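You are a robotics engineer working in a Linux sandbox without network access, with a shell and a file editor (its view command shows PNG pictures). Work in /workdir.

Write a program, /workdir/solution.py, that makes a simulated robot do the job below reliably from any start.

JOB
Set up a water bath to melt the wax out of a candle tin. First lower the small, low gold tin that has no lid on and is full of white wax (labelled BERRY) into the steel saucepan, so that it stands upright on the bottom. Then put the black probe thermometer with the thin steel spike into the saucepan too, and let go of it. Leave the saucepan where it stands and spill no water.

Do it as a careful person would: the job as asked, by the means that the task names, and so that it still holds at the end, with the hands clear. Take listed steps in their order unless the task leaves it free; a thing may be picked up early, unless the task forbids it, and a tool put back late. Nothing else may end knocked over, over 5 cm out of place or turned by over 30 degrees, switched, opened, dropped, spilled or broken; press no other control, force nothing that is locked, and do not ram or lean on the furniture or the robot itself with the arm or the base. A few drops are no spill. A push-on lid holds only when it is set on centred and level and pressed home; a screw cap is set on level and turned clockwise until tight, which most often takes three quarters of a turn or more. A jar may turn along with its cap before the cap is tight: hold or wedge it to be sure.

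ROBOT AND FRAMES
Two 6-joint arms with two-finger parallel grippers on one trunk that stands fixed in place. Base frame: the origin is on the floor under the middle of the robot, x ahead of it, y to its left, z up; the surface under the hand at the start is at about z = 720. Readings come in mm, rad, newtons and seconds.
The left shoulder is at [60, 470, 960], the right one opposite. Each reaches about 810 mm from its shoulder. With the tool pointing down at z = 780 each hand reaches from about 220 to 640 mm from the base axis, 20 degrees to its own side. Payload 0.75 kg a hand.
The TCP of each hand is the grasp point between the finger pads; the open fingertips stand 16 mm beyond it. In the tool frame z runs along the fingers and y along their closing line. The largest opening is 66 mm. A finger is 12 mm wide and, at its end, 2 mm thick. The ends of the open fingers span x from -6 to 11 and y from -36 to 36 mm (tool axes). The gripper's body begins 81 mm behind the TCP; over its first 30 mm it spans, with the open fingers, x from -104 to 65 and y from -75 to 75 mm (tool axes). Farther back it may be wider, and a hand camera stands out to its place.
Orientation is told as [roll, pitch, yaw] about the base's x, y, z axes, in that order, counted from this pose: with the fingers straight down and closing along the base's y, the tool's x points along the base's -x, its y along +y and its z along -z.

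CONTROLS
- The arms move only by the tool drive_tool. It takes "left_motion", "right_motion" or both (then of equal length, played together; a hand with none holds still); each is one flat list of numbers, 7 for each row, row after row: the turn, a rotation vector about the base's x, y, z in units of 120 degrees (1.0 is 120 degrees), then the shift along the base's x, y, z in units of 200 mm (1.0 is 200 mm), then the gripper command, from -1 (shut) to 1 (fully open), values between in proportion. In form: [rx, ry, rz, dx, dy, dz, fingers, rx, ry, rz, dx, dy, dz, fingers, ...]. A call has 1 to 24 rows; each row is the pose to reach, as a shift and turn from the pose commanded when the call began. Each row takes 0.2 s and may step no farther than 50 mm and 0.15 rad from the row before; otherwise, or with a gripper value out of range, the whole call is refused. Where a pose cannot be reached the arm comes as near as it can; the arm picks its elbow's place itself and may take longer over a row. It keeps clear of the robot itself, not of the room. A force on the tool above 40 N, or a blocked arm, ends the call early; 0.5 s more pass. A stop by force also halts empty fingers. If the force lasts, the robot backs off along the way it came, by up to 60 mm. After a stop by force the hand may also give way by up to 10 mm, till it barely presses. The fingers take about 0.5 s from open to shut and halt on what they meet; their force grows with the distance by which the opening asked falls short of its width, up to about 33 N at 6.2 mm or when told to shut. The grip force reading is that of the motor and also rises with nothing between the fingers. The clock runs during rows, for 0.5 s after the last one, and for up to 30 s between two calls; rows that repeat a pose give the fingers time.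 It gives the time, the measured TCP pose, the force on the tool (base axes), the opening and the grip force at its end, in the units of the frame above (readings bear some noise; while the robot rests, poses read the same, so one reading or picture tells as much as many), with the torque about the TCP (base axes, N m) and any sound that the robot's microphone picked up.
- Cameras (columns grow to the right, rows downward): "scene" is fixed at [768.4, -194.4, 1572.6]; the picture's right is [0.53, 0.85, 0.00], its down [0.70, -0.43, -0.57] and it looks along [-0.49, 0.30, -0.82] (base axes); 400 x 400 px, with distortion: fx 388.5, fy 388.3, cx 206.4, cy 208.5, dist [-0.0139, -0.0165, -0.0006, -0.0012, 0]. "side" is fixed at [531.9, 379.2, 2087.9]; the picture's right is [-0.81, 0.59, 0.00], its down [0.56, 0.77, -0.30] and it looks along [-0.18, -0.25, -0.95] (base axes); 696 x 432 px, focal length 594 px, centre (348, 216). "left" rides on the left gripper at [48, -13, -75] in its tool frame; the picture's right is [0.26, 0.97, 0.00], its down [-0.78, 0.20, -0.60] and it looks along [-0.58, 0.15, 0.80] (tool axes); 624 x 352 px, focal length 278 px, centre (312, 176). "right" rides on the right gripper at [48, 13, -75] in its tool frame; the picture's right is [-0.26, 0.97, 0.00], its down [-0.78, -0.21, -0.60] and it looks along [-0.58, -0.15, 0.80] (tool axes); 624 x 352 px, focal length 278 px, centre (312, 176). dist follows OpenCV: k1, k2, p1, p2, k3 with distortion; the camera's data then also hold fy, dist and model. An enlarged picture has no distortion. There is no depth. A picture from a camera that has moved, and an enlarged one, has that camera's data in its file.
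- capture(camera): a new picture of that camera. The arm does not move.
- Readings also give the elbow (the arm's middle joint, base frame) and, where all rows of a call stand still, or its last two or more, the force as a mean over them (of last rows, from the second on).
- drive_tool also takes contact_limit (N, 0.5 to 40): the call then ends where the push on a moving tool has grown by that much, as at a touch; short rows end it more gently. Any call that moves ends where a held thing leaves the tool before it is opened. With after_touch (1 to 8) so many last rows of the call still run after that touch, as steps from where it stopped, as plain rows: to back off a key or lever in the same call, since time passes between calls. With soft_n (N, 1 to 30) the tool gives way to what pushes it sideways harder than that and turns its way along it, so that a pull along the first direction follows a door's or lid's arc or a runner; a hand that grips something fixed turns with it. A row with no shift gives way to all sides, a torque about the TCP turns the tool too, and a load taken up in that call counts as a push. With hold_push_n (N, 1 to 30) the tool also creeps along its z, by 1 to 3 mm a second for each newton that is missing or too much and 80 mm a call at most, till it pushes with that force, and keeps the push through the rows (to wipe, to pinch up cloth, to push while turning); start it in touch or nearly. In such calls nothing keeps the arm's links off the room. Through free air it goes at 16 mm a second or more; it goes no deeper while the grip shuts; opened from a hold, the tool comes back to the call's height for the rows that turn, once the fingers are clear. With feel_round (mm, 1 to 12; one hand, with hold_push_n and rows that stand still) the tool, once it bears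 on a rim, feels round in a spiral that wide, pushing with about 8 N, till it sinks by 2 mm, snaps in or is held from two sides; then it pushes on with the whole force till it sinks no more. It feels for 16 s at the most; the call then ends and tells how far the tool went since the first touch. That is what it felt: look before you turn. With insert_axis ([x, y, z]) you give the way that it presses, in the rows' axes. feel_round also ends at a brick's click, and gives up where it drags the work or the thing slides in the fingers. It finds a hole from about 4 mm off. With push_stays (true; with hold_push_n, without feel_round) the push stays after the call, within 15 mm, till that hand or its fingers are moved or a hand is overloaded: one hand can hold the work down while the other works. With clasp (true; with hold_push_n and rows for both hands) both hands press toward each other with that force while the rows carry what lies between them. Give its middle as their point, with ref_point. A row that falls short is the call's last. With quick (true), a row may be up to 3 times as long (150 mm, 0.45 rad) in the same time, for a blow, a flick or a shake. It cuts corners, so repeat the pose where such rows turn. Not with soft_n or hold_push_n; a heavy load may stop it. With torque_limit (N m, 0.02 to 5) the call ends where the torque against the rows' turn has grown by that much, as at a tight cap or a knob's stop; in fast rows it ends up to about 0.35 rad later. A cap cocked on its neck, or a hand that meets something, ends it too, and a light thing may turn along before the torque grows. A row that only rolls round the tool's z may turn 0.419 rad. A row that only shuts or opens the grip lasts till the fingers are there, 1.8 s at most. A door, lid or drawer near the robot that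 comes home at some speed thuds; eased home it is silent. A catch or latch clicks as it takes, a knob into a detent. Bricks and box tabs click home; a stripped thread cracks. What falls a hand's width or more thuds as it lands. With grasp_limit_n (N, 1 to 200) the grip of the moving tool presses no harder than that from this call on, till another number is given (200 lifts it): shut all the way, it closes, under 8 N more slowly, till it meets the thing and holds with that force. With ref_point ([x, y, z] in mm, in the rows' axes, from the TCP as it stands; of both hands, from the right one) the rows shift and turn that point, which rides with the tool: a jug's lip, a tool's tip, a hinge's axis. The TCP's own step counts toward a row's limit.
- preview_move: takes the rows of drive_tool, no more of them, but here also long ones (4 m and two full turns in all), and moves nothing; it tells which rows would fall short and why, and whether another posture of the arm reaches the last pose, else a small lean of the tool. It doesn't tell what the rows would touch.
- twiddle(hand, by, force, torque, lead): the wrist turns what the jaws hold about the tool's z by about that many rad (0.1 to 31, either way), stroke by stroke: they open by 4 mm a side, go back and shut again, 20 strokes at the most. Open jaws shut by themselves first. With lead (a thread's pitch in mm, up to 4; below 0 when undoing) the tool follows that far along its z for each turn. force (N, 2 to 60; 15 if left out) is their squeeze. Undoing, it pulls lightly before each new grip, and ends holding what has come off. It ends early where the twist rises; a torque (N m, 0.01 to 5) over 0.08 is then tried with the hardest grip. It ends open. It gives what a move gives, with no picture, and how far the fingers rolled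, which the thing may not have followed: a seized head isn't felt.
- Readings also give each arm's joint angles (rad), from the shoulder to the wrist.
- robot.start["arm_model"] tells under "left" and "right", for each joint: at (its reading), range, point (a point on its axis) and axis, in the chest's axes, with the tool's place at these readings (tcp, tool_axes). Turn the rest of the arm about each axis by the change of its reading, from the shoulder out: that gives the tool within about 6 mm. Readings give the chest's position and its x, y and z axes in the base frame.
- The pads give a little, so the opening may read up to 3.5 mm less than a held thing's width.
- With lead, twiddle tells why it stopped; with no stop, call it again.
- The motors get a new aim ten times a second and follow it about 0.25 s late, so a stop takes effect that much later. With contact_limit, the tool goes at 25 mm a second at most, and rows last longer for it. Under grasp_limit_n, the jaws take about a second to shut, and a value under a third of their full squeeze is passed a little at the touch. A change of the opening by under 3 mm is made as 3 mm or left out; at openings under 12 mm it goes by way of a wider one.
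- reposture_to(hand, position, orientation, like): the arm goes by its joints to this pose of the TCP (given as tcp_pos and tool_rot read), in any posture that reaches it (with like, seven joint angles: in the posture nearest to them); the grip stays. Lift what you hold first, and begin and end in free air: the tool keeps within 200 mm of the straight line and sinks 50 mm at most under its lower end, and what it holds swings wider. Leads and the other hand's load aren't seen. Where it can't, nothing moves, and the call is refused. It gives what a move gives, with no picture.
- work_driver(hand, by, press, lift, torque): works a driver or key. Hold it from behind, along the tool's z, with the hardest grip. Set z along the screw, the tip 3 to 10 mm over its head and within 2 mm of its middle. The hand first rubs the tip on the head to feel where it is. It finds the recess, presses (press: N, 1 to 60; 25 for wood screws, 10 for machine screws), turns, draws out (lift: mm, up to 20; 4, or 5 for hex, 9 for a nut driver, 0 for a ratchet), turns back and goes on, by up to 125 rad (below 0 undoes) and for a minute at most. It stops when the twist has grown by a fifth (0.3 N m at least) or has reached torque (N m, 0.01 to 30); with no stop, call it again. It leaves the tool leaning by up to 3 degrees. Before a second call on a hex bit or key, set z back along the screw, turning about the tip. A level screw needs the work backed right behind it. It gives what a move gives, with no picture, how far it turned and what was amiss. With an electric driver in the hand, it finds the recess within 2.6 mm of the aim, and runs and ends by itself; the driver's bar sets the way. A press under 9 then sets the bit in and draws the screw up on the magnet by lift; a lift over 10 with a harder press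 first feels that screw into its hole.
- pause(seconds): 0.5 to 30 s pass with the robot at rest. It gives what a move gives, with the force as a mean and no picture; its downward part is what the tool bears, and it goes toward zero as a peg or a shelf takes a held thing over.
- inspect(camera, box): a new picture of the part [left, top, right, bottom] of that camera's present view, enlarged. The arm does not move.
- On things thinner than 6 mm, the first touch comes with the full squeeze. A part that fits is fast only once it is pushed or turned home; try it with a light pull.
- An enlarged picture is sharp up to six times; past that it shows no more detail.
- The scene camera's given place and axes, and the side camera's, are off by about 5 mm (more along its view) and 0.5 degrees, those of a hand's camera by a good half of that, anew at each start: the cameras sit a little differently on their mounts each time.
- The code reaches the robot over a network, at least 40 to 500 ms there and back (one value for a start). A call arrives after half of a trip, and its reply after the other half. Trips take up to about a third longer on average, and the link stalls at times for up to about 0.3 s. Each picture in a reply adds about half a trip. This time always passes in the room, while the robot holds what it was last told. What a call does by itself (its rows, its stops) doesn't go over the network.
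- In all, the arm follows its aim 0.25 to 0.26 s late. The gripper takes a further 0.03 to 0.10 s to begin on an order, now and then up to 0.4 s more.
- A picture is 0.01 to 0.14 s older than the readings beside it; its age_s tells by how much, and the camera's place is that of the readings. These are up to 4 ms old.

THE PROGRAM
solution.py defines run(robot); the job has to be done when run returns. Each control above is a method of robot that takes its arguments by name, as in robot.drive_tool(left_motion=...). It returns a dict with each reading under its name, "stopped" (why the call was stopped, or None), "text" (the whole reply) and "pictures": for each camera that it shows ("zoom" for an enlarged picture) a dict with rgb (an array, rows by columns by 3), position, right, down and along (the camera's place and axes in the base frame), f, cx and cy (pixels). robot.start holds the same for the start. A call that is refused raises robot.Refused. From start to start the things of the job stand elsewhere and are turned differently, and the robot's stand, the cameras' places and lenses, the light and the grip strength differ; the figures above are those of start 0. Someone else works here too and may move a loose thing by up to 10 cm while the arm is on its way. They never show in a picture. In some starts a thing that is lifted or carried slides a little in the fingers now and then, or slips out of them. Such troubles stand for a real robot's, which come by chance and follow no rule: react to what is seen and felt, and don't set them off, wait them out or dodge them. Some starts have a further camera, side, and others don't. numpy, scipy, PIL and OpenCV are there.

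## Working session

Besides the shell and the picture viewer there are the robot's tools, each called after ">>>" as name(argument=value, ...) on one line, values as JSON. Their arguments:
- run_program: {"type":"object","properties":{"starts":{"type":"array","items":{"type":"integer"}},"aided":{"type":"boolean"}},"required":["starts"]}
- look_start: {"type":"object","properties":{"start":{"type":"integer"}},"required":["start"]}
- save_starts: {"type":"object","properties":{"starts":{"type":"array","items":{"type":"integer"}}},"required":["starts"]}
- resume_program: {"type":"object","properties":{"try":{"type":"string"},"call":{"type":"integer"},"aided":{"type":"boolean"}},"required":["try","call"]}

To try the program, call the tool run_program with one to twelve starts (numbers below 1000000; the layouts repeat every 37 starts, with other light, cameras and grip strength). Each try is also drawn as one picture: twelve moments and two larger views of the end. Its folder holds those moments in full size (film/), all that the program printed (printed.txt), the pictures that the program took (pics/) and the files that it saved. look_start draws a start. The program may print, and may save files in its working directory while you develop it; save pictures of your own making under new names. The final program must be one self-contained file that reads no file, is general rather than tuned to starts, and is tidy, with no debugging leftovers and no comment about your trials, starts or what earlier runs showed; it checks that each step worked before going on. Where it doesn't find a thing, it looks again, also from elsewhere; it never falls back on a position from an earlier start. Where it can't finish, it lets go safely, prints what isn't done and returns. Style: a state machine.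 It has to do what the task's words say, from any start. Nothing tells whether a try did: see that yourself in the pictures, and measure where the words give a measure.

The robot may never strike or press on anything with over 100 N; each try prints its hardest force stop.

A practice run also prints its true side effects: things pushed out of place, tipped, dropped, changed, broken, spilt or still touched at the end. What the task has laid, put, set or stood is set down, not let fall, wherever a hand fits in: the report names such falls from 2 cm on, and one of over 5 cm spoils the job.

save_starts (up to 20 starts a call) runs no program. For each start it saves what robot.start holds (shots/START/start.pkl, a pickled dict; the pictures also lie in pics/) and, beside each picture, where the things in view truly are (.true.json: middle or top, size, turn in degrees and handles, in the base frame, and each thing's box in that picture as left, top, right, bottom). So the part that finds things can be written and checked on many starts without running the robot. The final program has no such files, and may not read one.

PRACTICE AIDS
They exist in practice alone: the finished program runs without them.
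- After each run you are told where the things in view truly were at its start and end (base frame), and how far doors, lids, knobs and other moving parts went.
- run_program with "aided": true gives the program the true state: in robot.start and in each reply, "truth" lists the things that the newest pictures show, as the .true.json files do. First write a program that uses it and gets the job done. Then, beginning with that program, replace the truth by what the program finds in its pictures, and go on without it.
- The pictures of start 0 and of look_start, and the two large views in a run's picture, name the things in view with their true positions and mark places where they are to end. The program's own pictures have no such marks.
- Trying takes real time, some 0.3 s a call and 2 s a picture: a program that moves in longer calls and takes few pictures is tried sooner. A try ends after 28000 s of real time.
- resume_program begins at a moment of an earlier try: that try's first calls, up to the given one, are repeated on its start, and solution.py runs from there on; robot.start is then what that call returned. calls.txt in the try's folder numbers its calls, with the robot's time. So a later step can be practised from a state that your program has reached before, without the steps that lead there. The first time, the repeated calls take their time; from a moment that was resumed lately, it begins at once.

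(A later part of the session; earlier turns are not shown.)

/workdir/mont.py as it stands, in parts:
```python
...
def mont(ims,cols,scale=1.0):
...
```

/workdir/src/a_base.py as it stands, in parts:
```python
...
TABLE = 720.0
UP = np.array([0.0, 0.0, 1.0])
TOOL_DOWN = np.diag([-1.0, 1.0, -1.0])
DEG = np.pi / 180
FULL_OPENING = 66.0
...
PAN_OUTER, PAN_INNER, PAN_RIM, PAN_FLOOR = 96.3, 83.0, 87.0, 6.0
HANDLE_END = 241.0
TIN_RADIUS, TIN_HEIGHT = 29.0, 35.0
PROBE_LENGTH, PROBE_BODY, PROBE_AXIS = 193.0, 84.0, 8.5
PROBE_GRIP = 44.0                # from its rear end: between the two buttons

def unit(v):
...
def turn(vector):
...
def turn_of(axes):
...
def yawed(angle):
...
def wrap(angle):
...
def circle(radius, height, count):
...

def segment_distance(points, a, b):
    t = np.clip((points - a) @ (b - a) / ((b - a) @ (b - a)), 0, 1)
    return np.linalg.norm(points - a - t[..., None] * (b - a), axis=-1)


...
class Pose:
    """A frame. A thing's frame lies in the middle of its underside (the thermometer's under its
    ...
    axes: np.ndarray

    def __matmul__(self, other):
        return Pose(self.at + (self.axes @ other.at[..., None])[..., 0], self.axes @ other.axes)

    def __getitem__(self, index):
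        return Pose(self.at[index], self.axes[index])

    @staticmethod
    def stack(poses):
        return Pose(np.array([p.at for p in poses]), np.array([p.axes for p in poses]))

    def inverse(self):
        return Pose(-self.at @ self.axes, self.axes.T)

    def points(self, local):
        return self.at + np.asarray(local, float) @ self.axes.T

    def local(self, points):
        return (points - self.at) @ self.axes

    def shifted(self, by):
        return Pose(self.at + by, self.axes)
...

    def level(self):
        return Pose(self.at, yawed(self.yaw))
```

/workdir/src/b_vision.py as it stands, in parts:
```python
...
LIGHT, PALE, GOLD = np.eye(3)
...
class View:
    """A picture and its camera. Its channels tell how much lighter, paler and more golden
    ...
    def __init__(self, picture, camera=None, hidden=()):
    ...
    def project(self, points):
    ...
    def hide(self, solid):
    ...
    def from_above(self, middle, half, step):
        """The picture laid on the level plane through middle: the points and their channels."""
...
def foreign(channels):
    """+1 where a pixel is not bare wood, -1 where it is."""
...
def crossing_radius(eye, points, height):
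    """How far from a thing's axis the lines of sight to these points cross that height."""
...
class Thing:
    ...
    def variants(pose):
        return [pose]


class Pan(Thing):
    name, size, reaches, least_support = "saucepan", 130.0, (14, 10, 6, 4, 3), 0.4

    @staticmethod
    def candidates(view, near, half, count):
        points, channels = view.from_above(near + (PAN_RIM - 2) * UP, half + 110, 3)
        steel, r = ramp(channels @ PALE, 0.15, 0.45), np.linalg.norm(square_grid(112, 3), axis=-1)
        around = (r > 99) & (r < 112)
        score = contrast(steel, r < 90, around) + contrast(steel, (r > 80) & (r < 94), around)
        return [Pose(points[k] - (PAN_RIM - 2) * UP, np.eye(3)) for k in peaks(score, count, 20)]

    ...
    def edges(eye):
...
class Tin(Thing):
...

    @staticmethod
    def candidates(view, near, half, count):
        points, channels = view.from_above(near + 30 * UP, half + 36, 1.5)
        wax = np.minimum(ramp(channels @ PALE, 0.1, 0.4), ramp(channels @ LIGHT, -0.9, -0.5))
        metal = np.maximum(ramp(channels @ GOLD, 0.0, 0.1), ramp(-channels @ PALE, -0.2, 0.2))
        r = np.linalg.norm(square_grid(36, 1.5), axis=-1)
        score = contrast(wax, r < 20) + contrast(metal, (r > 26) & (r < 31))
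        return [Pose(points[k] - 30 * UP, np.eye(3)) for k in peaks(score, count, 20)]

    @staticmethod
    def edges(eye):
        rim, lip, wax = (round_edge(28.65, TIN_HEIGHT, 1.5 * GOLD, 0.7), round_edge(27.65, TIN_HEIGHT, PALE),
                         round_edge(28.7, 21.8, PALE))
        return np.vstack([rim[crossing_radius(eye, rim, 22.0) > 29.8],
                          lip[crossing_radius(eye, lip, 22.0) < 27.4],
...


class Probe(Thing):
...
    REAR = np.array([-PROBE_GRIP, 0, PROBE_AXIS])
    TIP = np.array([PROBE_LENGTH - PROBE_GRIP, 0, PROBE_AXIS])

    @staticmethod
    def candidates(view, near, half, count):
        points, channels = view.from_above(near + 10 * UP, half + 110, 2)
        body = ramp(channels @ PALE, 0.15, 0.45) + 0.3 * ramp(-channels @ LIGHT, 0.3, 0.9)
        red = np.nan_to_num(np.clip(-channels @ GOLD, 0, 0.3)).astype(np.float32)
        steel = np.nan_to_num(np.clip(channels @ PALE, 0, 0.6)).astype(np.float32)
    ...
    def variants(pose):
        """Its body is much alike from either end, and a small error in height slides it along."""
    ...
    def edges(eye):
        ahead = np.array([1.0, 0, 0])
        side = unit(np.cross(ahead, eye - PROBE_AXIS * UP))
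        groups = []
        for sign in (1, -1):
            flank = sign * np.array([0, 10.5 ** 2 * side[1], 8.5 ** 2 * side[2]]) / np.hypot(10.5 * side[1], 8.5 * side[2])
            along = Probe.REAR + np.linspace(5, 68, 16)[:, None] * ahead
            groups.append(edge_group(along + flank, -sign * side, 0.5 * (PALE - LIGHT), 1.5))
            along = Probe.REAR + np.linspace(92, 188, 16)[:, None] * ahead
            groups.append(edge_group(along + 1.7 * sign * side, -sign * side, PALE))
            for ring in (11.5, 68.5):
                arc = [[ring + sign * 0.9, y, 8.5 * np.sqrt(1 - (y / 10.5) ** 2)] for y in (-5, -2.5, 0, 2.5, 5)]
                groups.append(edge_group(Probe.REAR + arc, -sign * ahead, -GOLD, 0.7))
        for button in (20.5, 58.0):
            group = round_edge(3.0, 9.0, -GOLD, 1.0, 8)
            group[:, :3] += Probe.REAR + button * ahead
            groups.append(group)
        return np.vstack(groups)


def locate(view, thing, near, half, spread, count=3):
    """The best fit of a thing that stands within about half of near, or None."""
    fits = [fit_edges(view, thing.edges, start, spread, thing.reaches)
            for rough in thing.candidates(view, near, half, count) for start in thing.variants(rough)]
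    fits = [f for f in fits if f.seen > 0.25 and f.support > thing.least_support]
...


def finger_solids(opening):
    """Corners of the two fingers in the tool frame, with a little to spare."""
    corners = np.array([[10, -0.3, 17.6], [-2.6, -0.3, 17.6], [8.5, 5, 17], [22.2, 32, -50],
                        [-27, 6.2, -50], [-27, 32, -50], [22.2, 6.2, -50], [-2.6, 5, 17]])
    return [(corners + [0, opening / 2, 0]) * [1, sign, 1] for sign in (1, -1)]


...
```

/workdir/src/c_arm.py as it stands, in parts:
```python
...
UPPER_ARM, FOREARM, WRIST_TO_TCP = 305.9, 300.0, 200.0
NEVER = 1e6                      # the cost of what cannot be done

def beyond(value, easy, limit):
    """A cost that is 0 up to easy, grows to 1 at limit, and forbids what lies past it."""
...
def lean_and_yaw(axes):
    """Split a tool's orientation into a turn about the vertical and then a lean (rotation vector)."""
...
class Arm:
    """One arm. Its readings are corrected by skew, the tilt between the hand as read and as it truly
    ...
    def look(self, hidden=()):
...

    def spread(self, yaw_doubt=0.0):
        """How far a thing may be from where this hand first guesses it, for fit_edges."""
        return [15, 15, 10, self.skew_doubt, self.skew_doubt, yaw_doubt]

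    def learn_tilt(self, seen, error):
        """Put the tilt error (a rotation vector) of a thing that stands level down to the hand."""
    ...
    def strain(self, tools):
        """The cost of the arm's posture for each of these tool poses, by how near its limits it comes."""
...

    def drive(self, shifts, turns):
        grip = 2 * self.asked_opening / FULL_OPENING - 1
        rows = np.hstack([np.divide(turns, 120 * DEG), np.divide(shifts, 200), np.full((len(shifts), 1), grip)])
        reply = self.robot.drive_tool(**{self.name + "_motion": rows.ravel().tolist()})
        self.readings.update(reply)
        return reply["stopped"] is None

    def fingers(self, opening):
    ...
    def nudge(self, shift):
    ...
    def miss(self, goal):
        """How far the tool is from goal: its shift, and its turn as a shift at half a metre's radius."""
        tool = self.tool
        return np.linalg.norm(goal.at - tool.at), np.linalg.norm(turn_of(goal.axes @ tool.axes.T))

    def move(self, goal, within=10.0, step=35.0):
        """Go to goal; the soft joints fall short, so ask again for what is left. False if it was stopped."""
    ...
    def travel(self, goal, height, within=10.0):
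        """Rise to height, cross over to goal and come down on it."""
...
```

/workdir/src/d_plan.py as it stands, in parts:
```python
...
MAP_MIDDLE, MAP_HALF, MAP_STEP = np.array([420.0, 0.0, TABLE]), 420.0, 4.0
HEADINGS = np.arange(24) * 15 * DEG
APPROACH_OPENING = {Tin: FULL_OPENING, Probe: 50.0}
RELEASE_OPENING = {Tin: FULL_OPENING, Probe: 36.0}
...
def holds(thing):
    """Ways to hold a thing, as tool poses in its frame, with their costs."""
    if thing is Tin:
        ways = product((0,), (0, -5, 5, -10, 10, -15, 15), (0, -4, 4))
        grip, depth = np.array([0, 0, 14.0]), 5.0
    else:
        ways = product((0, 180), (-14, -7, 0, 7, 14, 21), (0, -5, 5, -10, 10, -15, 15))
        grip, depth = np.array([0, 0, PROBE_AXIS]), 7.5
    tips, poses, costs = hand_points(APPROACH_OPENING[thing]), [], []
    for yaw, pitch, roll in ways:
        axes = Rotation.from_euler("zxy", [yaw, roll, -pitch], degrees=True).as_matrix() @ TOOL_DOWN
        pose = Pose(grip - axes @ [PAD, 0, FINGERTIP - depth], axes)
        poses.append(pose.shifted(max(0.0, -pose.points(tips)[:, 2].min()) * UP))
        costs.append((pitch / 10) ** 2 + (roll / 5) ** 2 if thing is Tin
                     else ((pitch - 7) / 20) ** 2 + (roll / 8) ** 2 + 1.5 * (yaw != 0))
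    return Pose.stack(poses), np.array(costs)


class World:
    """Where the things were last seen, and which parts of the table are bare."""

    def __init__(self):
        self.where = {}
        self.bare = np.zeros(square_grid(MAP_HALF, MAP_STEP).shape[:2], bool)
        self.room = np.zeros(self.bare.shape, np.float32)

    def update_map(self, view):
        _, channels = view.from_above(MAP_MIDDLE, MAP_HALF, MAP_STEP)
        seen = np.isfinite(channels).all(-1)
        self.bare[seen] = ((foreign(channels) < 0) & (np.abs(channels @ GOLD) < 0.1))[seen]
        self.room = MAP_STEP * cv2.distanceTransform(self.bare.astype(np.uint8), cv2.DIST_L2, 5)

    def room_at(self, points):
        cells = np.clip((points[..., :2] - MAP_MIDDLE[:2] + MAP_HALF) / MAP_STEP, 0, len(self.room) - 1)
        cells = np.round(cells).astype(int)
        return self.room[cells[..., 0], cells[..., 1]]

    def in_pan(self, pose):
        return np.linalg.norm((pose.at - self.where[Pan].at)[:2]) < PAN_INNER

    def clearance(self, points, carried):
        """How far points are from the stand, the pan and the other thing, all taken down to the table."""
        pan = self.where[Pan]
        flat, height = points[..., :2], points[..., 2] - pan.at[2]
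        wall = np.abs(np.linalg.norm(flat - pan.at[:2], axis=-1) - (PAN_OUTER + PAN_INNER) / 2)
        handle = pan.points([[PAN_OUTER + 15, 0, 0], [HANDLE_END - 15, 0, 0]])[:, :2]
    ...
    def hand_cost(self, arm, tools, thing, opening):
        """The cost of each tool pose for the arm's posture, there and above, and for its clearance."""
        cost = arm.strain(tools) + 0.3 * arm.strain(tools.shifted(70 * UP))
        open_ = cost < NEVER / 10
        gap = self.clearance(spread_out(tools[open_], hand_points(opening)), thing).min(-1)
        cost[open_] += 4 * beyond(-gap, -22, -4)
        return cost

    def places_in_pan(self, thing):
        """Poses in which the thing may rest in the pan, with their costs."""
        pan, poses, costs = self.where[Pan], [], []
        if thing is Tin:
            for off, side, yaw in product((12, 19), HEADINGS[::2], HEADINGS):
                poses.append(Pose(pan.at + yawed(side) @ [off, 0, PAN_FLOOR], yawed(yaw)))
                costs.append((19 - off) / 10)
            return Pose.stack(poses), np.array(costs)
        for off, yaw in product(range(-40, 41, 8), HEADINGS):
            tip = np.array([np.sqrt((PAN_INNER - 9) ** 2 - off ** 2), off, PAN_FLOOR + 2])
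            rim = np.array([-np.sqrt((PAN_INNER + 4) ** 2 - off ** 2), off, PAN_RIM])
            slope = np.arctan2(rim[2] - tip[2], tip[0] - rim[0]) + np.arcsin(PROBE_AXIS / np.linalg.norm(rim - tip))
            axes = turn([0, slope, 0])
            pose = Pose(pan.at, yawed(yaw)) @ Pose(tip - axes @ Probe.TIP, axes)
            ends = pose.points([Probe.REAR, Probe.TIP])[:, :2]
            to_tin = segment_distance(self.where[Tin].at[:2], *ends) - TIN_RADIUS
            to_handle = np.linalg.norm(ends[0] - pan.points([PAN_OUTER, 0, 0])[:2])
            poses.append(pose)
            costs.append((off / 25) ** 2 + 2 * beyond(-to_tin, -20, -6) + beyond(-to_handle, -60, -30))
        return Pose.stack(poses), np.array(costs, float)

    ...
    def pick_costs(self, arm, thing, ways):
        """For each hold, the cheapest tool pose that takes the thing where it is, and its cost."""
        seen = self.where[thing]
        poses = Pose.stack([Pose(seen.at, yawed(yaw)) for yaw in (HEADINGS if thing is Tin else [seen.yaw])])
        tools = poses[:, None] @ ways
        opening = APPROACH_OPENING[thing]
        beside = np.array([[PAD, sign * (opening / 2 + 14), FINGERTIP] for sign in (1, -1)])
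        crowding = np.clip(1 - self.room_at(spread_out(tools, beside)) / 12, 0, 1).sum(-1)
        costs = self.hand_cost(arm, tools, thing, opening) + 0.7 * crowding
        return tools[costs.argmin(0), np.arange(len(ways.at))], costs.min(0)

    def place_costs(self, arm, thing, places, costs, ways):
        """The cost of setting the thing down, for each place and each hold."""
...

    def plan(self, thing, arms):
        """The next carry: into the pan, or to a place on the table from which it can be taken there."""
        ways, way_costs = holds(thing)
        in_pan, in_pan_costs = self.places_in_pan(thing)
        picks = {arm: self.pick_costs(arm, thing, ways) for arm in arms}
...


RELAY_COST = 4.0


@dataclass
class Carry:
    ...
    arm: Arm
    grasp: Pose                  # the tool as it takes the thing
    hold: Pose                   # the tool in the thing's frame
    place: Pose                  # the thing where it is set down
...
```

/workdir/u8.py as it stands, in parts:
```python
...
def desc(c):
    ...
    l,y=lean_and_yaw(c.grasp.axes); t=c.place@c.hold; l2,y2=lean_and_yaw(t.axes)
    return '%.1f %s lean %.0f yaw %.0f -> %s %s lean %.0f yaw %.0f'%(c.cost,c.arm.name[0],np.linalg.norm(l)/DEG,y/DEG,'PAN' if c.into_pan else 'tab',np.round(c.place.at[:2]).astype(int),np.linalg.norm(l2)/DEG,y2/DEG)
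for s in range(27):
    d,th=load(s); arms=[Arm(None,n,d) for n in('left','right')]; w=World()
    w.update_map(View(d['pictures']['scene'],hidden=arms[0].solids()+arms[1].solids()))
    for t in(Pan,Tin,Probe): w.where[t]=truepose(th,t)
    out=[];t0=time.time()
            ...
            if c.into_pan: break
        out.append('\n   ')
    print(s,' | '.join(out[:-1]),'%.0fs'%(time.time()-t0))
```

```bash
cd /workdir && python3 - <<'EOF'
s=open('src/a_base.py').read()
s=s.replace("PROBE_GRIP = 44.0                # from its rear end: between the two buttons","PROBE_GRIP = 56.0                # from its rear end")
open('src/a_base.py','w').write(s)
s=open('src/d_plan.py').read()
a=s.index('    def __init__(self):\n        self.where = {}'); b=s.index("    def room_at")
s=s[:a]+'''    def __init__(self):
        self.where = {}
        self.room = None

    def map_table(self, views):
        """How far each place is from the table's edge and from clutter; the job's things are kept apart."""
        bare = cluttered = False
        for view in views:
            for thing, pose in self.where.items():
                for solid in thing.solids(12.0):
                    view.hide(pose.points(solid))
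            _, channels = view.from_above(MAP_MIDDLE, MAP_HALF, MAP_STEP)
            roughness = cv2.morphologyEx(np.nan_to_num(channels), cv2.MORPH_GRADIENT, np.ones((5, 5))).max(-1)
            glare = (channels @ LIGHT > 0) & (roughness < 0.16)
            wood = glare | ((foreign(channels) < 0) & (np.abs(channels @ GOLD) < 0.1))
            bare, cluttered = bare | wood, cluttered | (np.isfinite(channels).all(-1) & ~wood)
        _, parts, sizes, _ = cv2.connectedComponentsWithStats(cv2.erode(bare.astype(np.uint8), None))
        top = (parts > 0) & (sizes[parts, cv2.CC_STAT_AREA] > 0.3 * sizes[1:, cv2.CC_STAT_AREA].max(initial=0))
        table = np.zeros(bare.shape, np.uint8)
        if top.any():
            cv2.fillConvexPoly(table, cv2.convexHull(cv2.findNonZero(top.astype(np.uint8))), 1)
        self.room = MAP_STEP * cv2.distanceTransform(table & (bare | ~cluttered), cv2.DIST_L2, 5)

'''+s[b:]
s=s.replace("product((12, 19), HEADINGS[::2], HEADINGS)","product((12, 18, 24), HEADINGS[::2], HEADINGS)").replace("costs.append((19 - off) / 10)","costs.append((24 - off) / 8)")
s=s.replace("(off / 25) ** 2 + 2 * beyond(-to_tin, -20, -6)","(off / 32) ** 2 + 2 * beyond(-to_tin, -18, -5)")
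s=s.replace("cost[open_] += 4 * beyond(-gap, -22, -4)","cost[open_] += 4 * beyond(-gap, -20, -3)")
s=s.replace("((pitch - 7) / 20) ** 2 + (roll / 8) ** 2 + 1.5 * (yaw != 0)","((pitch - 9) / 14) ** 2 + (roll / 7) ** 2 + 1.5 * (yaw != 0)")
s=s.replace("RELAY_COST = 4.0\n\n\n","").replace("HEADINGS = ","RELAY_COST = 3.0\nHEADINGS = ")
open('src/d_plan.py','w').write(s)
s=open('src/b_vision.py').read()
s=s.replace('''    @staticmethod
    def with_handle''','''    @staticmethod
    def solids(spare):
        handle = product((PAN_OUTER - 10, HANDLE_END + spare), (-17 - spare, 17 + spare), (65, PAN_RIM + 5))
        return [drum(PAN_OUTER + spare, PAN_RIM), list(handle)]

    @staticmethod
    def with_handle''')
s=s.replace('''wax[crossing_radius(eye, wax, TIN_HEIGHT) < 27.2]])
''','''wax[crossing_radius(eye, wax, TIN_HEIGHT) < 27.2]])

    @staticmethod
    def solids(spare):
        return [drum(TIN_RADIUS + spare, TIN_HEIGHT)]
''')
s=s.replace('''            groups.append(group)
        return np.vstack(groups)
''','''            groups.append(group)
        return np.vstack(groups)

    @staticmethod
    def solids(spare):
        return [Probe.REAR + list(product((-spare, end + spare), (-y - spare, y + spare), (-z, z)))
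                for end, y, z in ((PROBE_BODY, 10.5, PROBE_AXIS), (PROBE_LENGTH, 2, 2))]
''')
open('src/b_vision.py','w').write(s)
s=open('src/a_base.py').read()
s=s.replace('''def segment_distance''','''def drum(radius, height):
    return np.vstack([circle(radius, 0, 24), circle(radius, height, 24)])


def segment_distance''')
open('src/a_base.py','w').write(s)
s=open('u8.py').read()
s=s.replace("    w.update_map(View(d['pictures']['scene'],hidden=arms[0].solids()+arms[1].solids()))\n","")
s=s.replace("    out=[];","    w.map_table([View(d['pictures']['scene'],hidden=arms[0].solids()+arms[1].solids())]); maps.append(cv2.applyColorMap(np.clip(w.room*3,0,255).astype(np.uint8),2)[20:190,20:200])\n    out=[];").replace("for s in range(27):","maps=[]\nfor s in range(27):").replace("        out.append('\\n   ')\n","        out.append('')\n")
s=s.replace("'%.1f %s lean %.0f yaw %.0f -> %s %s lean %.0f yaw %.0f'%(c.cost,c.arm.name[0],np.linalg.norm(l)/DEG,y/DEG,'PAN' if c.into_pan else 'tab',np.round(c.place.at[:2]).astype(int),np.linalg.norm(l2)/DEG,y2/DEG)","'%.1f %s %.0f>%s%.0f'%(c.cost,c.arm.name[0],np.linalg.norm(l)/DEG,'PAN ' if c.into_pan else '%d,%d '%tuple(c.place.at[:2]),np.linalg.norm(l2)/DEG)")
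s+="cv2.imwrite('v/a.png',mont(maps,9,1))\n"
open('u8.py','w').write(s)
EOF
python3 u8.py
```

```text
0 4.9 r 10>360,20 10 | 0.8 l 5>PAN 5 |  | 4.9 r 14>360,0 14 | 1.6 l 7>PAN 22 2s
1 6.1 r 10>300,0 10 | 0.8 l 5>PAN 5 |  | 6.1 r 7>280,-40 7 | 1.6 l 7>PAN 22 2s
2 4.6 r 5>320,-20 5 | 1.2 l 5>PAN 5 |  | 6.2 r 7>320,-80 7 | 1.9 l 15>PAN 16 1s
3 4.4 r 5>300,0 5 | 0.8 l 5>PAN 5 |  | 5.1 r 7>320,-20 7 | 1.6 l 7>PAN 22 2s
4 4.4 r 0>340,-20 0 | 1.1 l 5>PAN 5 |  | 5.1 r 7>360,-60 7 | 1.9 l 15>PAN 16 1s
5 3.8 r 0>280,0 0 | 0.8 l 5>PAN 5 |  | 4.7 r 7>300,-40 7 | 1.6 l 7>PAN 22 2s
6 2.7 l 10>PAN 10 |  | 6.4 r 7>300,-60 7 | 2.6 l 14>PAN 16 1s
7 1.8 l 5>PAN 5 |  | 4.6 r 7>340,0 7 | 1.6 l 7>PAN 22 2s
8 3.8 r 0>340,0 0 | 0.8 l 5>PAN 5 |  | 4.6 r 7>360,0 7 | 1.6 l 7>PAN 22 1s
9 5.1 r 10>300,0 10 | 0.8 l 5>PAN 5 |  | 5.7 r 7>340,0 7 | 1.6 l 7>PAN 22 2s
10 3.8 r 0>300,0 0 | 0.8 l 5>PAN 5 |  | 5.8 r 15>320,0 15 | 1.6 l 7>PAN 22 2s
11 5.3 r 5>380,0 5 | 1.4 l 5>PAN 5 |  | 6.3 r 7>400,-40 7 | 2.2 l 15>PAN 16 1s
12 1.8 l 5>PAN 5 |  | 11.8 r 15>300,60 15 | 1.6 l 7>PAN 22 2s
13 5.5 r 10>PAN 10 |  | 4.6 r 9>PAN 24 1s
14 4.0 r 0>280,-20 0 | 1.0 l 5>PAN 5 |  | 5.2 r 7>300,-60 7 | 2.0 l 15>PAN 16 1s
15 3.7 l 5>PAN 5 |  | 4.6 r 7>340,-20 7 | 1.6 l 7>PAN 22 2s
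16 3.6 l 10>PAN 10 |  | 7.9 r 22>320,0 22 | 2.6 l 14>PAN 16 2s
17 5.2 r 0>340,0 0 | 1.5 l 5>PAN 5 |  | 4.7 r 7>300,-20 7 | 1.6 l 7>PAN 22 2s
18 3.8 r 0>280,0 0 | 0.8 l 5>PAN 5 |  | 6.3 r 7>300,-40 7 | 2.0 l 7>PAN 22 2s
19 4.6 r 5>280,40 5 | 0.8 l 5>PAN 5 |  | 4.8 r 7>320,-20 7 | 1.6 l 7>PAN 22 1s
20 6.9 r 10>340,-20 10 | 1.6 l 0>PAN 0 |  | 7.0 r 7>360,-40 7 | 3.0 l 22>PAN 10 1s
21 4.7 r 0>260,-60 0 | 1.7 l 0>PAN 0 |  | 5.2 r 5>PAN 30 1s
22 3.2 l 6>PAN 6 |  | 4.8 l 12>PAN 24 2s
23 4.2 r 5>PAN 5 |  | 5.9 r 5>PAN 30 1s
24 3.3 l 10>PAN 10 |  | 6.4 r 9>320,-40 9 | 2.6 l 14>PAN 16 1s
25 5.3 r 10>360,20 10 | 1.1 l 5>PAN 5 |  | 6.2 r 7>380,0 7 | 2.0 l 9>PAN 23 2s
26 4.2 r 5>300,20 5 | 0.8 l 5>PAN 5 |  | 6.7 r 22>320,20 22 | 1.6 l 7>PAN 22 2s
```

View /workdir/v/a.png

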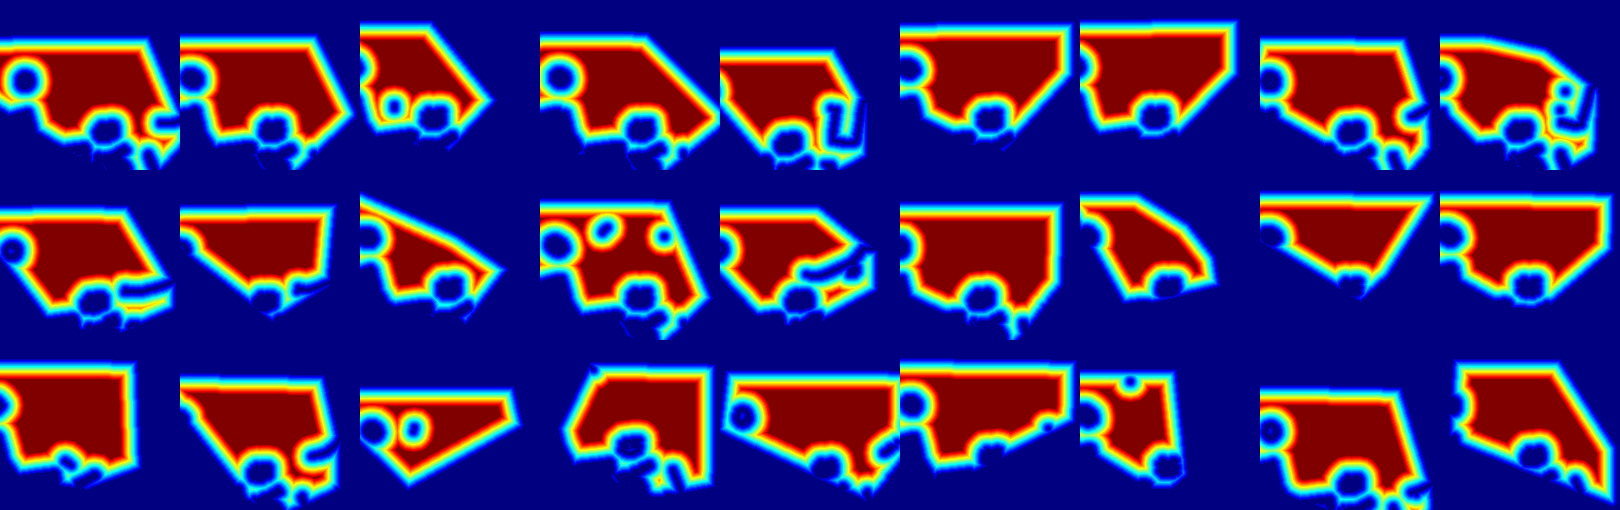

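```bash
cd /workdir && python3 - <<'EOF'
s=open('src/d_plan.py').read()
s=s.replace('''        """For each hold, the cheapest tool pose that takes the thing where it is, and its cost."""''','''        """For each hold, the cheapest frame of the thing (the round tin has many) to take it by, and its cost."""''')
s=s.replace("return tools[costs.argmin(0), np.arange(len(ways.at))], costs.min(0)","return poses[costs.argmin(0)], costs.min(0)")
s=s.replace("    grasp: Pose                  # the tool as it takes the thing\n","    source: Pose                 # the thing where it is taken\n")
s=s.replace('''    def plan(self, thing, arms):''','''    def best_place(self, arm, thing, places, costs, hold):
        total = self.place_costs(arm, thing, places, costs, Pose.stack([hold]))[..., 0]
        return places[np.unravel_index(total.argmin(), total.shape)] if total.min(initial=NEVER) < NEVER / 10 else None

    def plan(self, thing, arms):''')
open('src/d_plan.py','w').write(s)
s=open('src/b_vision.py').read()
s=s.replace('''    name, size, reaches, least_support = "saucepan", 130.0, (14, 10, 6, 4, 3), 0.4
''','''    name, size, middle, yaw_doubt = "saucepan", 135.0, 85.0, 0.0
    reaches, least_support = (14, 10, 6, 4, 3), 0.4
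''')
s=s.replace('''    name, size, reaches, least_support = "candle tin", 65.0, (5, 3, 2, 1.5, 1.2), 0.6
''','''    name, size, middle, yaw_doubt = "candle tin", 70.0, 30.0, 0.0
    reaches, least_support = (5, 3, 2, 1.5, 1.2), 0.6
''')
s=s.replace('''    name, size, reaches, least_support = "thermometer", 135.0, (5, 3, 2, 1.5, 1.2), 0.66
''','''    name, size, middle, yaw_doubt = "thermometer", 150.0, 10.0, 0.1
    reaches, least_support = (5, 3, 2, 1.5, 1.2), 0.66
''')
s=s.replace('''        return [pose]
''','''        return [pose]

    @classmethod
    def levelled(cls, pose):
        return Pose(pose.points(cls.middle * UP) - cls.middle * UP, yawed(pose.yaw))
''')
a=s.index("def locate("); b=s.index("def finger_solids")
s=s[:a]+'''def best_fit(view, thing, starts, spread):
    """The best of the fits from these starting poses, or None if none is borne out by the picture."""
    fits = [fit_edges(view, thing.edges, start, spread, thing.reaches) for start in starts]
    fits = [f for f in fits if f.seen > 0.25 and f.support > thing.least_support]
    return max(fits, key=lambda f: f.support + 0.3 * f.seen, default=None)


def locate(view, thing, near, half, spread, count=2):
    """The fit of a thing that stands within about half of near, or None."""
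    for rough in thing.candidates(view, near, half, count):
        fit = best_fit(view, thing, thing.variants(rough), spread)
        if fit:
            return fit
    return None


'''+s[b:]
open('src/b_vision.py','w').write(s)
s=open('src/a_base.py').read()
s=s.replace('''
    def level(self):
        return Pose(self.at, yawed(self.yaw))
''','')
open('src/a_base.py','w').write(s)
s=open('src/c_arm.py').read()
s=s.replace('''    def spread(self, yaw_doubt=0.0):
        """How far a thing may be from where this hand first guesses it, for fit_edges."""
        return [15, 15, 10, self.skew_doubt, self.skew_doubt, yaw_doubt]

''','')
s=s.replace('''    def drive(self, shifts, turns):''','''    def vantage(self, target, distance, yaw):
        """An easy pose, with about this yaw, that has target in the clear between the fingers, or None."""
        outward = unit(np.cross(target - self.shoulder, UP))
        ways = list(product((0, 10, 20, 30), HEADINGS))
        axes = np.array([turn(lean * DEG * outward) @ yawed(yaw + away) @ TOOL_DOWN for lean, away in ways])
        tools = Pose(target - axes @ [-0.3 * distance - 15, 0, distance], axes)
        costs = self.strain(tools) + [(lean / 15) ** 2 + 2 * wrap(away) ** 2 for lean, away in ways]
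        return tools[costs.argmin()] if costs.min() < NEVER / 10 else None

    def drive(self, shifts, turns):''')
s=s.replace("NEVER = 1e6 ","HEADINGS = np.arange(24) * 15 * DEG\nNEVER = 1e6 ")
s=s.replace('''        """How far the tool is from goal: its shift, and its turn as a shift at half a metre's radius."""''','''        """How far the tool is from goal, in place and in angle."""''')
open('src/c_arm.py','w').write(s)
s=open('src/d_plan.py').read()
s=s.replace("HEADINGS = np.arange(24) * 15 * DEG\n","")
open('src/d_plan.py','w').write(s)
EOF
cat > src/e_job.py <<'EOF'
# ---------------------------------------------------------------- the job

CROSSING_HEIGHT = TABLE + 165    # of the TCP, clear of the pan and the stand
GRIPPED_OPENING = {Tin: (48.0, 62.0), Probe: (12.0, 26.0)}
LOOK_HEIGHTS = {Tin: (110, 72, 38), Probe: (110, 60, 28)}


class Job:
    """The state machine. Each state is a method that returns the next one, or None at the end."""

    def __init__(self, robot):
        self.robot, self.readings = robot, dict(robot.start)
        self.arms = [Arm(robot, name, self.readings) for name in ("left", "right")]
        self.fixed_cameras = [name for name in ("scene", "side") if name in robot.start["pictures"]]
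        self.world = World()
        self.where = self.world.where
        self.to_do = [Tin, Probe]
        self.carry = None
        self.pan_seen_by = None
        self.plans_left = 20

    @property
    def thing(self):
        return self.to_do[0]

    @property
    def arm(self):
        return self.carry.arm

    def run(self):
        state = self.survey
        while state:
            state = state()

    # ---- seeing

    def fixed_view(self, camera):
        reply = self.robot.capture(camera=camera)
        self.readings.update(reply)
        return View(reply["pictures"][camera], hidden=[solid for arm in self.arms for solid in arm.solids()])

    def find_with_fixed(self, camera, view, thing):
        """Rough places in the whole view, each tested in an enlarged picture."""
        height, width = view.channels.shape[:2]
        for rough in thing.candidates(view, MAP_MIDDLE, 330, 4):
            outline = view.project(rough.points(drum(thing.size, 2 * thing.middle)))
            box = np.clip([outline.min(0), outline.max(0)], 0, [width, height]).astype(int)
            if np.min(box[1] - box[0]) < 16:
                continue
            zoom = View(self.robot.inspect(camera=camera, box=box.ravel().tolist())["pictures"]["zoom"])
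            fit = locate(zoom, thing, rough.at, 20, [15, 15, 0, 0, 0, thing.yaw_doubt], 1)
            if fit:
                return Pan.with_handle(view, fit.pose) if thing is Pan else fit.pose
        return None

    def find_with_hand(self, arm, view, thing, near, learn=True):
        """The thing as this hand's camera sees it near the given pose, or None."""
        doubt = arm.skew_doubt if learn else 0.0
        spread = [15, 15, 10, doubt, doubt, thing.yaw_doubt]
        fit = best_fit(view, thing, [near], spread) if thing is not Pan else None
        if fit is None or fit.support < 0.85:
            fit = locate(view, thing, near.at, 110, spread)
        if fit is None:
            return None
        pose = fit.pose
        if learn and fit.seen > 0.5:
            error = np.cross(UP, pose.axes[:, 2])
            if thing is Probe:
                error = pose.axes[:, 1] * (error @ pose.axes[:, 1])
            pose = arm.learn_tilt(pose, error)
        pose = thing.levelled(pose)
        return pose if thing is Probe else Pose(pose.at, near.axes)

    def holding(self):
        low, high = GRIPPED_OPENING[self.thing]
        return low < self.arm.opening < high

    def check_hold(self):
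        """See how the thing now sits in the fingers. False if it has left them."""
        view = self.arm.look()
        if not self.holding():
            return False
        expected = self.arm.tool @ self.carry.hold.inverse()
        fit = best_fit(view, self.thing, [expected], [4, 4, 4, 0.06, 0.06, 0.5 * self.thing.yaw_doubt])
        if fit:
            self.carry.hold = fit.pose.inverse() @ self.arm.tool
        return True

    # ---- moving

    def park(self, arm):
        if arm.miss(arm.rest)[0] > 40:
            arm.travel(arm.rest, CROSSING_HEIGHT, 30)

    def back_off(self, distance):
        tool = self.arm.tool
        self.arm.move(tool.shifted(-distance * tool.axes[:, 2]), step=15)

    # ---- states

    def survey(self):
        """Find whatever is not known, with the fixed cameras."""
        views = []
        for camera in self.fixed_cameras:
            views.append(self.fixed_view(camera))
            for thing in [Pan] + self.to_do:
                if thing not in self.where:
                    pose = self.find_with_fixed(camera, views[-1], thing)
                    if pose:
                        self.where[thing] = pose
        if any(thing not in self.where for thing in [Pan] + self.to_do):
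            return self.give_up
        if self.world.room is None:
            self.world.map_table(views)
        return self.plan

    def plan(self):
        self.plans_left -= 1
        self.carry = self.world.plan(self.thing, self.arms)
        if self.carry is None or self.plans_left < 0:
            return self.give_up
        for arm in self.arms:
            if arm is not self.arm:
                self.park(arm)
        if self.carry.into_pan and self.pan_seen_by is not self.arm:
            return self.view_pan
        return self.approach

    def look_into_pan(self, arm, yaw):
        """Look at the pan from above; the view, or None if the pan is not there."""
        pan = self.where[Pan]
        arm.travel(arm.vantage(pan.at + PAN_RIM * UP, 95, yaw), CROSSING_HEIGHT, 6)
        view = arm.look()
        pose = self.find_with_hand(arm, view, Pan, pan)
        if pose is None:
            return None
        self.where[Pan], self.pan_seen_by = pose, arm
        return view

    def view_pan(self):
        """The hand that is to fill the pan sees it first, while nothing in the fingers hides it."""
        tool = self.carry.place @ self.carry.hold
        if self.look_into_pan(self.arm, lean_and_yaw(tool.axes)[1]) is None:
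            del self.where[Pan]
            return self.survey
        return self.plan

    def approach(self):
        """Come down on the thing in stages, looking at each, till the open fingers stand around it."""
        arm, carry, thing = self.arm, self.carry, self.thing
        arm.asked_opening = APPROACH_OPENING[thing]
        heights = LOOK_HEIGHTS[thing]
        for height, within in zip(heights + (heights[-1], 0), (8, 4, 1.5, 1.5, 2)):
            goal = carry.source @ carry.hold
            goal = goal.shifted(-height * goal.axes[:, 2])
            if height == heights[0]:
                arm.travel(goal.shifted(25 * goal.axes[:, 0]), CROSSING_HEIGHT, within)
            else:
                arm.move(goal, within, 12)
            seen = self.find_with_hand(arm, arm.look(), thing, carry.source, learn=0 < height < heights[0])
            if seen is None:
                self.back_off(100 - height)
                del self.where[thing]
                return self.survey
            moved = np.linalg.norm((seen.at - carry.source.at)[:2])
            self.where[thing] = carry.source = seen
            if moved > (35 if height == heights[0] else 20 if height else 8):
                self.back_off(100 - height)
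                return self.plan
        return self.grasp

    def grasp(self):
        arm, carry = self.arm, self.carry
        arm.fingers(0.0)
        if self.holding():
            hold = carry.source.inverse() @ arm.tool
            carry.hold = Pose(hold.at - hold.axes[:, 1] * ((hold.at - carry.hold.at) @ hold.axes[:, 1]), hold.axes)
            arm.move(arm.tool.shifted(40 * UP), step=15)
            if self.check_hold():
                return self.bring
        return self.lost

    def lost(self):
        self.arm.fingers(APPROACH_OPENING[self.thing])
        self.park(self.arm)
        self.where.pop(self.thing, None)
        return self.survey

    def bring(self):
        arm, carry, thing = self.arm, self.carry, self.thing
        if carry.into_pan:
            carry.place = self.world.best_place(arm, thing, *self.world.places_in_pan(thing), carry.hold)
            if carry.place is None:
                return self.give_up
            rise = PAN_RIM + 15
        else:
            carry.place = Pose(np.append(carry.place.at[:2], carry.source.at[2]), carry.place.axes)
            rise = 45
        arm.travel((carry.place @ carry.hold).shifted(rise * UP), CROSSING_HEIGHT, 5)
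        return self.set_down if self.check_hold() else self.lost

    def set_down(self):
        arm, carry = self.arm, self.carry
        goal = carry.place @ carry.hold
        arm.move(goal.shifted(12 * UP), 2, 12)
        self.check_hold()
        for _ in range(9):
            before = arm.tool.at[2]
            arm.nudge(-4 * UP)
            if before - arm.tool.at[2] < 1.5 and arm.tool.at[2] < goal.at[2] + 6:
                break
        return self.release

    def release(self):
        arm, carry, thing = self.arm, self.carry, self.thing
        self.where[thing] = arm.tool @ carry.hold.inverse()
        arm.look()
        arm.fingers(RELEASE_OPENING[thing])
        arm.look()
        self.back_off(70)
        if not carry.into_pan:
            self.where[thing] = thing.levelled(self.where[thing])
            seen = self.find_with_hand(arm, arm.look(), thing, self.where[thing], learn=False)
            if seen is None:
                return self.lost
            self.where[thing] = seen
            return self.plan
        return self.check_pan

    def check_pan(self):
        arm = self.arm
        arm.asked_opening = FULL_OPENING
        self.look_into_pan(arm, lean_and_yaw(arm.tool.axes)[1])
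        self.to_do.pop(0)
        return self.plan if self.to_do else self.finish

    def finish(self):
        for arm in self.arms:
            self.park(arm)
        print("Done: the tin and the thermometer are in the saucepan.")

    def give_up(self):
        print("Not done:", ", ".join(thing.name for thing in self.to_do))


def run(robot):
    Job(robot).run()
EOF
cat > src/z_dev.py <<'EOF'


# ---- dev hook
import pickle, time, traceback
np.set_printoptions(precision=1, suppress=True, linewidth=170)
_log = open("log.txt", "w"); _n = [0]; _job = [None]; _views = []
def L(*a): print(*a, file=_log, flush=True)
_init = View.__init__
def _vi(self, picture, camera=None, hidden=()):
    _init(self, picture, camera, hidden); self.rgb = picture["rgb"]; _n[0] += 1; self.n = _n[0]
    _views.append(({k: v for k, v in picture.items()}, self.camera.at, self.camera.axes, [np.array(h) for h in hidden]))
    self.im = np.ascontiguousarray(np.asarray(self.rgb)[:, :, ::-1]).copy(); cv2.imwrite("o%03d.jpg" % self.n, self.im)
View.__init__ = _vi
_bf = best_fit; _fe = fit_edges; _all = []; _calls = []
def fit_edges(*a):
    f = _fe(*a); _all.append(f); return f
def best_fit(view, thing, starts, spread, *a, **k):
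    _all.clear(); starts = list(starts); f = _bf(view, thing, starts, spread, *a, **k)
    g = f or max(_all, key=lambda x: x.support)
    _calls.append((view.n, thing.__name__, [(s.at, s.axes) for s in starts], list(spread), (g.pose.at, g.pose.axes), bool(f)))
    m = thing.edges(g.pose.local(view.camera.at))
    for u in view.project(g.pose.points(m[:, :3])):
        if np.all(np.abs(u) < 5000): cv2.circle(view.im, tuple(np.round(u * 16).astype(int)), 14, (0, 255, 0) if f else (0, 0, 255), -1, cv2.LINE_AA, 4)
    cv2.imwrite("o%03d.jpg" % view.n, view.im)
    L("  fit o%03d %s %s sup %.2f seen %.2f" % (view.n, thing.name[:5], "ok" if f else "NO", g.support, g.seen), g.pose.at, "d", g.pose.at - starts[0].at, "n", g.pose.axes[:2, 2] / DEG, "yaw %.0f" % (g.pose.yaw / DEG))
    return f
_dr = Arm.drive
def _drive(self, shifts, turns, *a, **k):
    t0 = self.tool; ok = _dr(self, shifts, turns, *a, **k); t1 = self.tool; r = self.readings
    L("    %s t%.0f cmd" % (self.name[0], r["t"]), np.array(shifts[-1]), np.array(turns[-1]) / DEG, "got", t1.at - t0.at, turn_of(t1.axes @ t0.axes.T) / DEG, "at", t1.at, "F", np.round(r[self.name + "_force"]).astype(int), "op %.1f" % self.opening, r["stopped"] or "")
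    return ok
Arm.drive = _drive
def _run(self):
    _job[0] = self; state = self.survey; seq = []
    while state:
        c = self.carry
        L("== %s t%.0f" % (state.__name__, self.readings["t"]), *([c.arm.name, self.to_do and self.thing.name, "cost %.1f" % c.cost, "src", c.source.at, "hold", c.hold.at, turn_of(c.hold.axes @ TOOL_DOWN) / DEG, "place", c.place.at, "%.0f" % (c.place.yaw / DEG), "skew", c.arm.skew / DEG] if c else []))
        seq.append(state.__name__); state = state()
    odd = [s for s in seq if s not in ("survey", "plan", "view_pan", "approach", "grasp", "bring", "set_down", "release", "check_pan", "finish")]
    print("t%.0f" % self.readings["t"], "surveys", seq.count("survey"), "approaches", seq.count("approach"), "grasps", seq.count("grasp"), *odd)
Job.run = _run
_main = run
def run(robot):
    try: _main(robot)
    except Exception: L(traceback.format_exc()); raise
    finally: pickle.dump({"views": _views, "calls": _calls}, open("views.pkl", "wb"))
EOF
cat > mk.sh <<'EOF'
#!/bin/bash
cd /workdir; if [ "$1" = final ]; then cat src/[a-y]_*.py > solution.py; else cat src/[a-z]_*.py > solution.py; fi; python3 -m py_compile solution.py && wc -l solution.py
EOF
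chmod +x mk.sh; ./mk.sh
```

```text
1088 solution.py
```

>>> run_program(starts=[0])

```text
start 0: the program ran to its end; ended at 134 s after 144 calls; force stops 0; side effects: none; picture: runs/006_start0/film.png
truly, at the start (base frame, mm): candle tin middle [517.0, -96.0, 738.0], turned 122.0 degrees; saucepan top [457.0, 323.0, 726.0], turned -163.0 degrees; probe thermometer middle [280.0, -33.0, 728.0], turned 118.0 degrees; saucepan middle [388.0, 302.0, 763.0], turned -163.0 degrees; tin lid middle [400.0, -250.0, 726.0], turned -90.0 degrees
truly, at the end (base frame, mm): candle tin middle [446.0, 345.0, 744.0], turned 49.0 degrees; saucepan top [457.0, 323.0, 726.0], turned -163.0 degrees; probe thermometer middle [481.0, 306.0, 775.0], turned -146.0 degrees; saucepan middle [388.0, 302.0, 763.0], turned -163.0 degrees; thermometer power button middle [530.0, 343.0, 820.0], slid to -0.0 (shut 0.0, open 1.0); thermometer hold button middle [503.0, 325.0, 802.0], slid to -0.0 (shut 0.0, open 1.0); tin lid middle [400.0, -250.0, 726.0], turned -90.0 degrees; fresh tissue middle [579.0, -550.0, 721.0], its own corners [[530.0, -495.0, 721.0], [520.0, -594.0, 720.0], [623.0, -605.0, 720.0], [632.0, -506.0, 720.0]], 100% lying open; spoon middle [590.0, -435.0, 729.0], turned 6.0 degrees
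truly, parts that move: thermometer hold button slides from 0 (shut) to 1 (open) mm: -0 at the start, -0 to -0 on the way, -0 at the end; thermometer power button slides from 0 (shut) to 1 (open) mm: -0 at the start, -0 to -0 on the way, -0 at the end; scale power button slides from 0 (shut) to 1 (open) mm: -0 at the start, -0 to -0 on the way, -0 at the end; scale tare button slides from 0 (shut) to 1 (open) mm: -0 at the start, -0 to -0 on the way, -0 at the end; scale light button slides from 0 (shut) to 1 (open) mm: -0 at the start, -0 to -0 on the way, -0 at the end; notebook cover turns from 0 (shut) to 178 (open) degrees: -0 at the start, -0 to -0 on the way, -0 at the end; gas knob turns from 0 (shut) to -120 (open) degrees: -0 at the start, -0 to -0 on the way, -0 at the end
Done: the tin and the thermometer are in the saucepan.
t134 surveys 1 approaches 3 grasps 3
```

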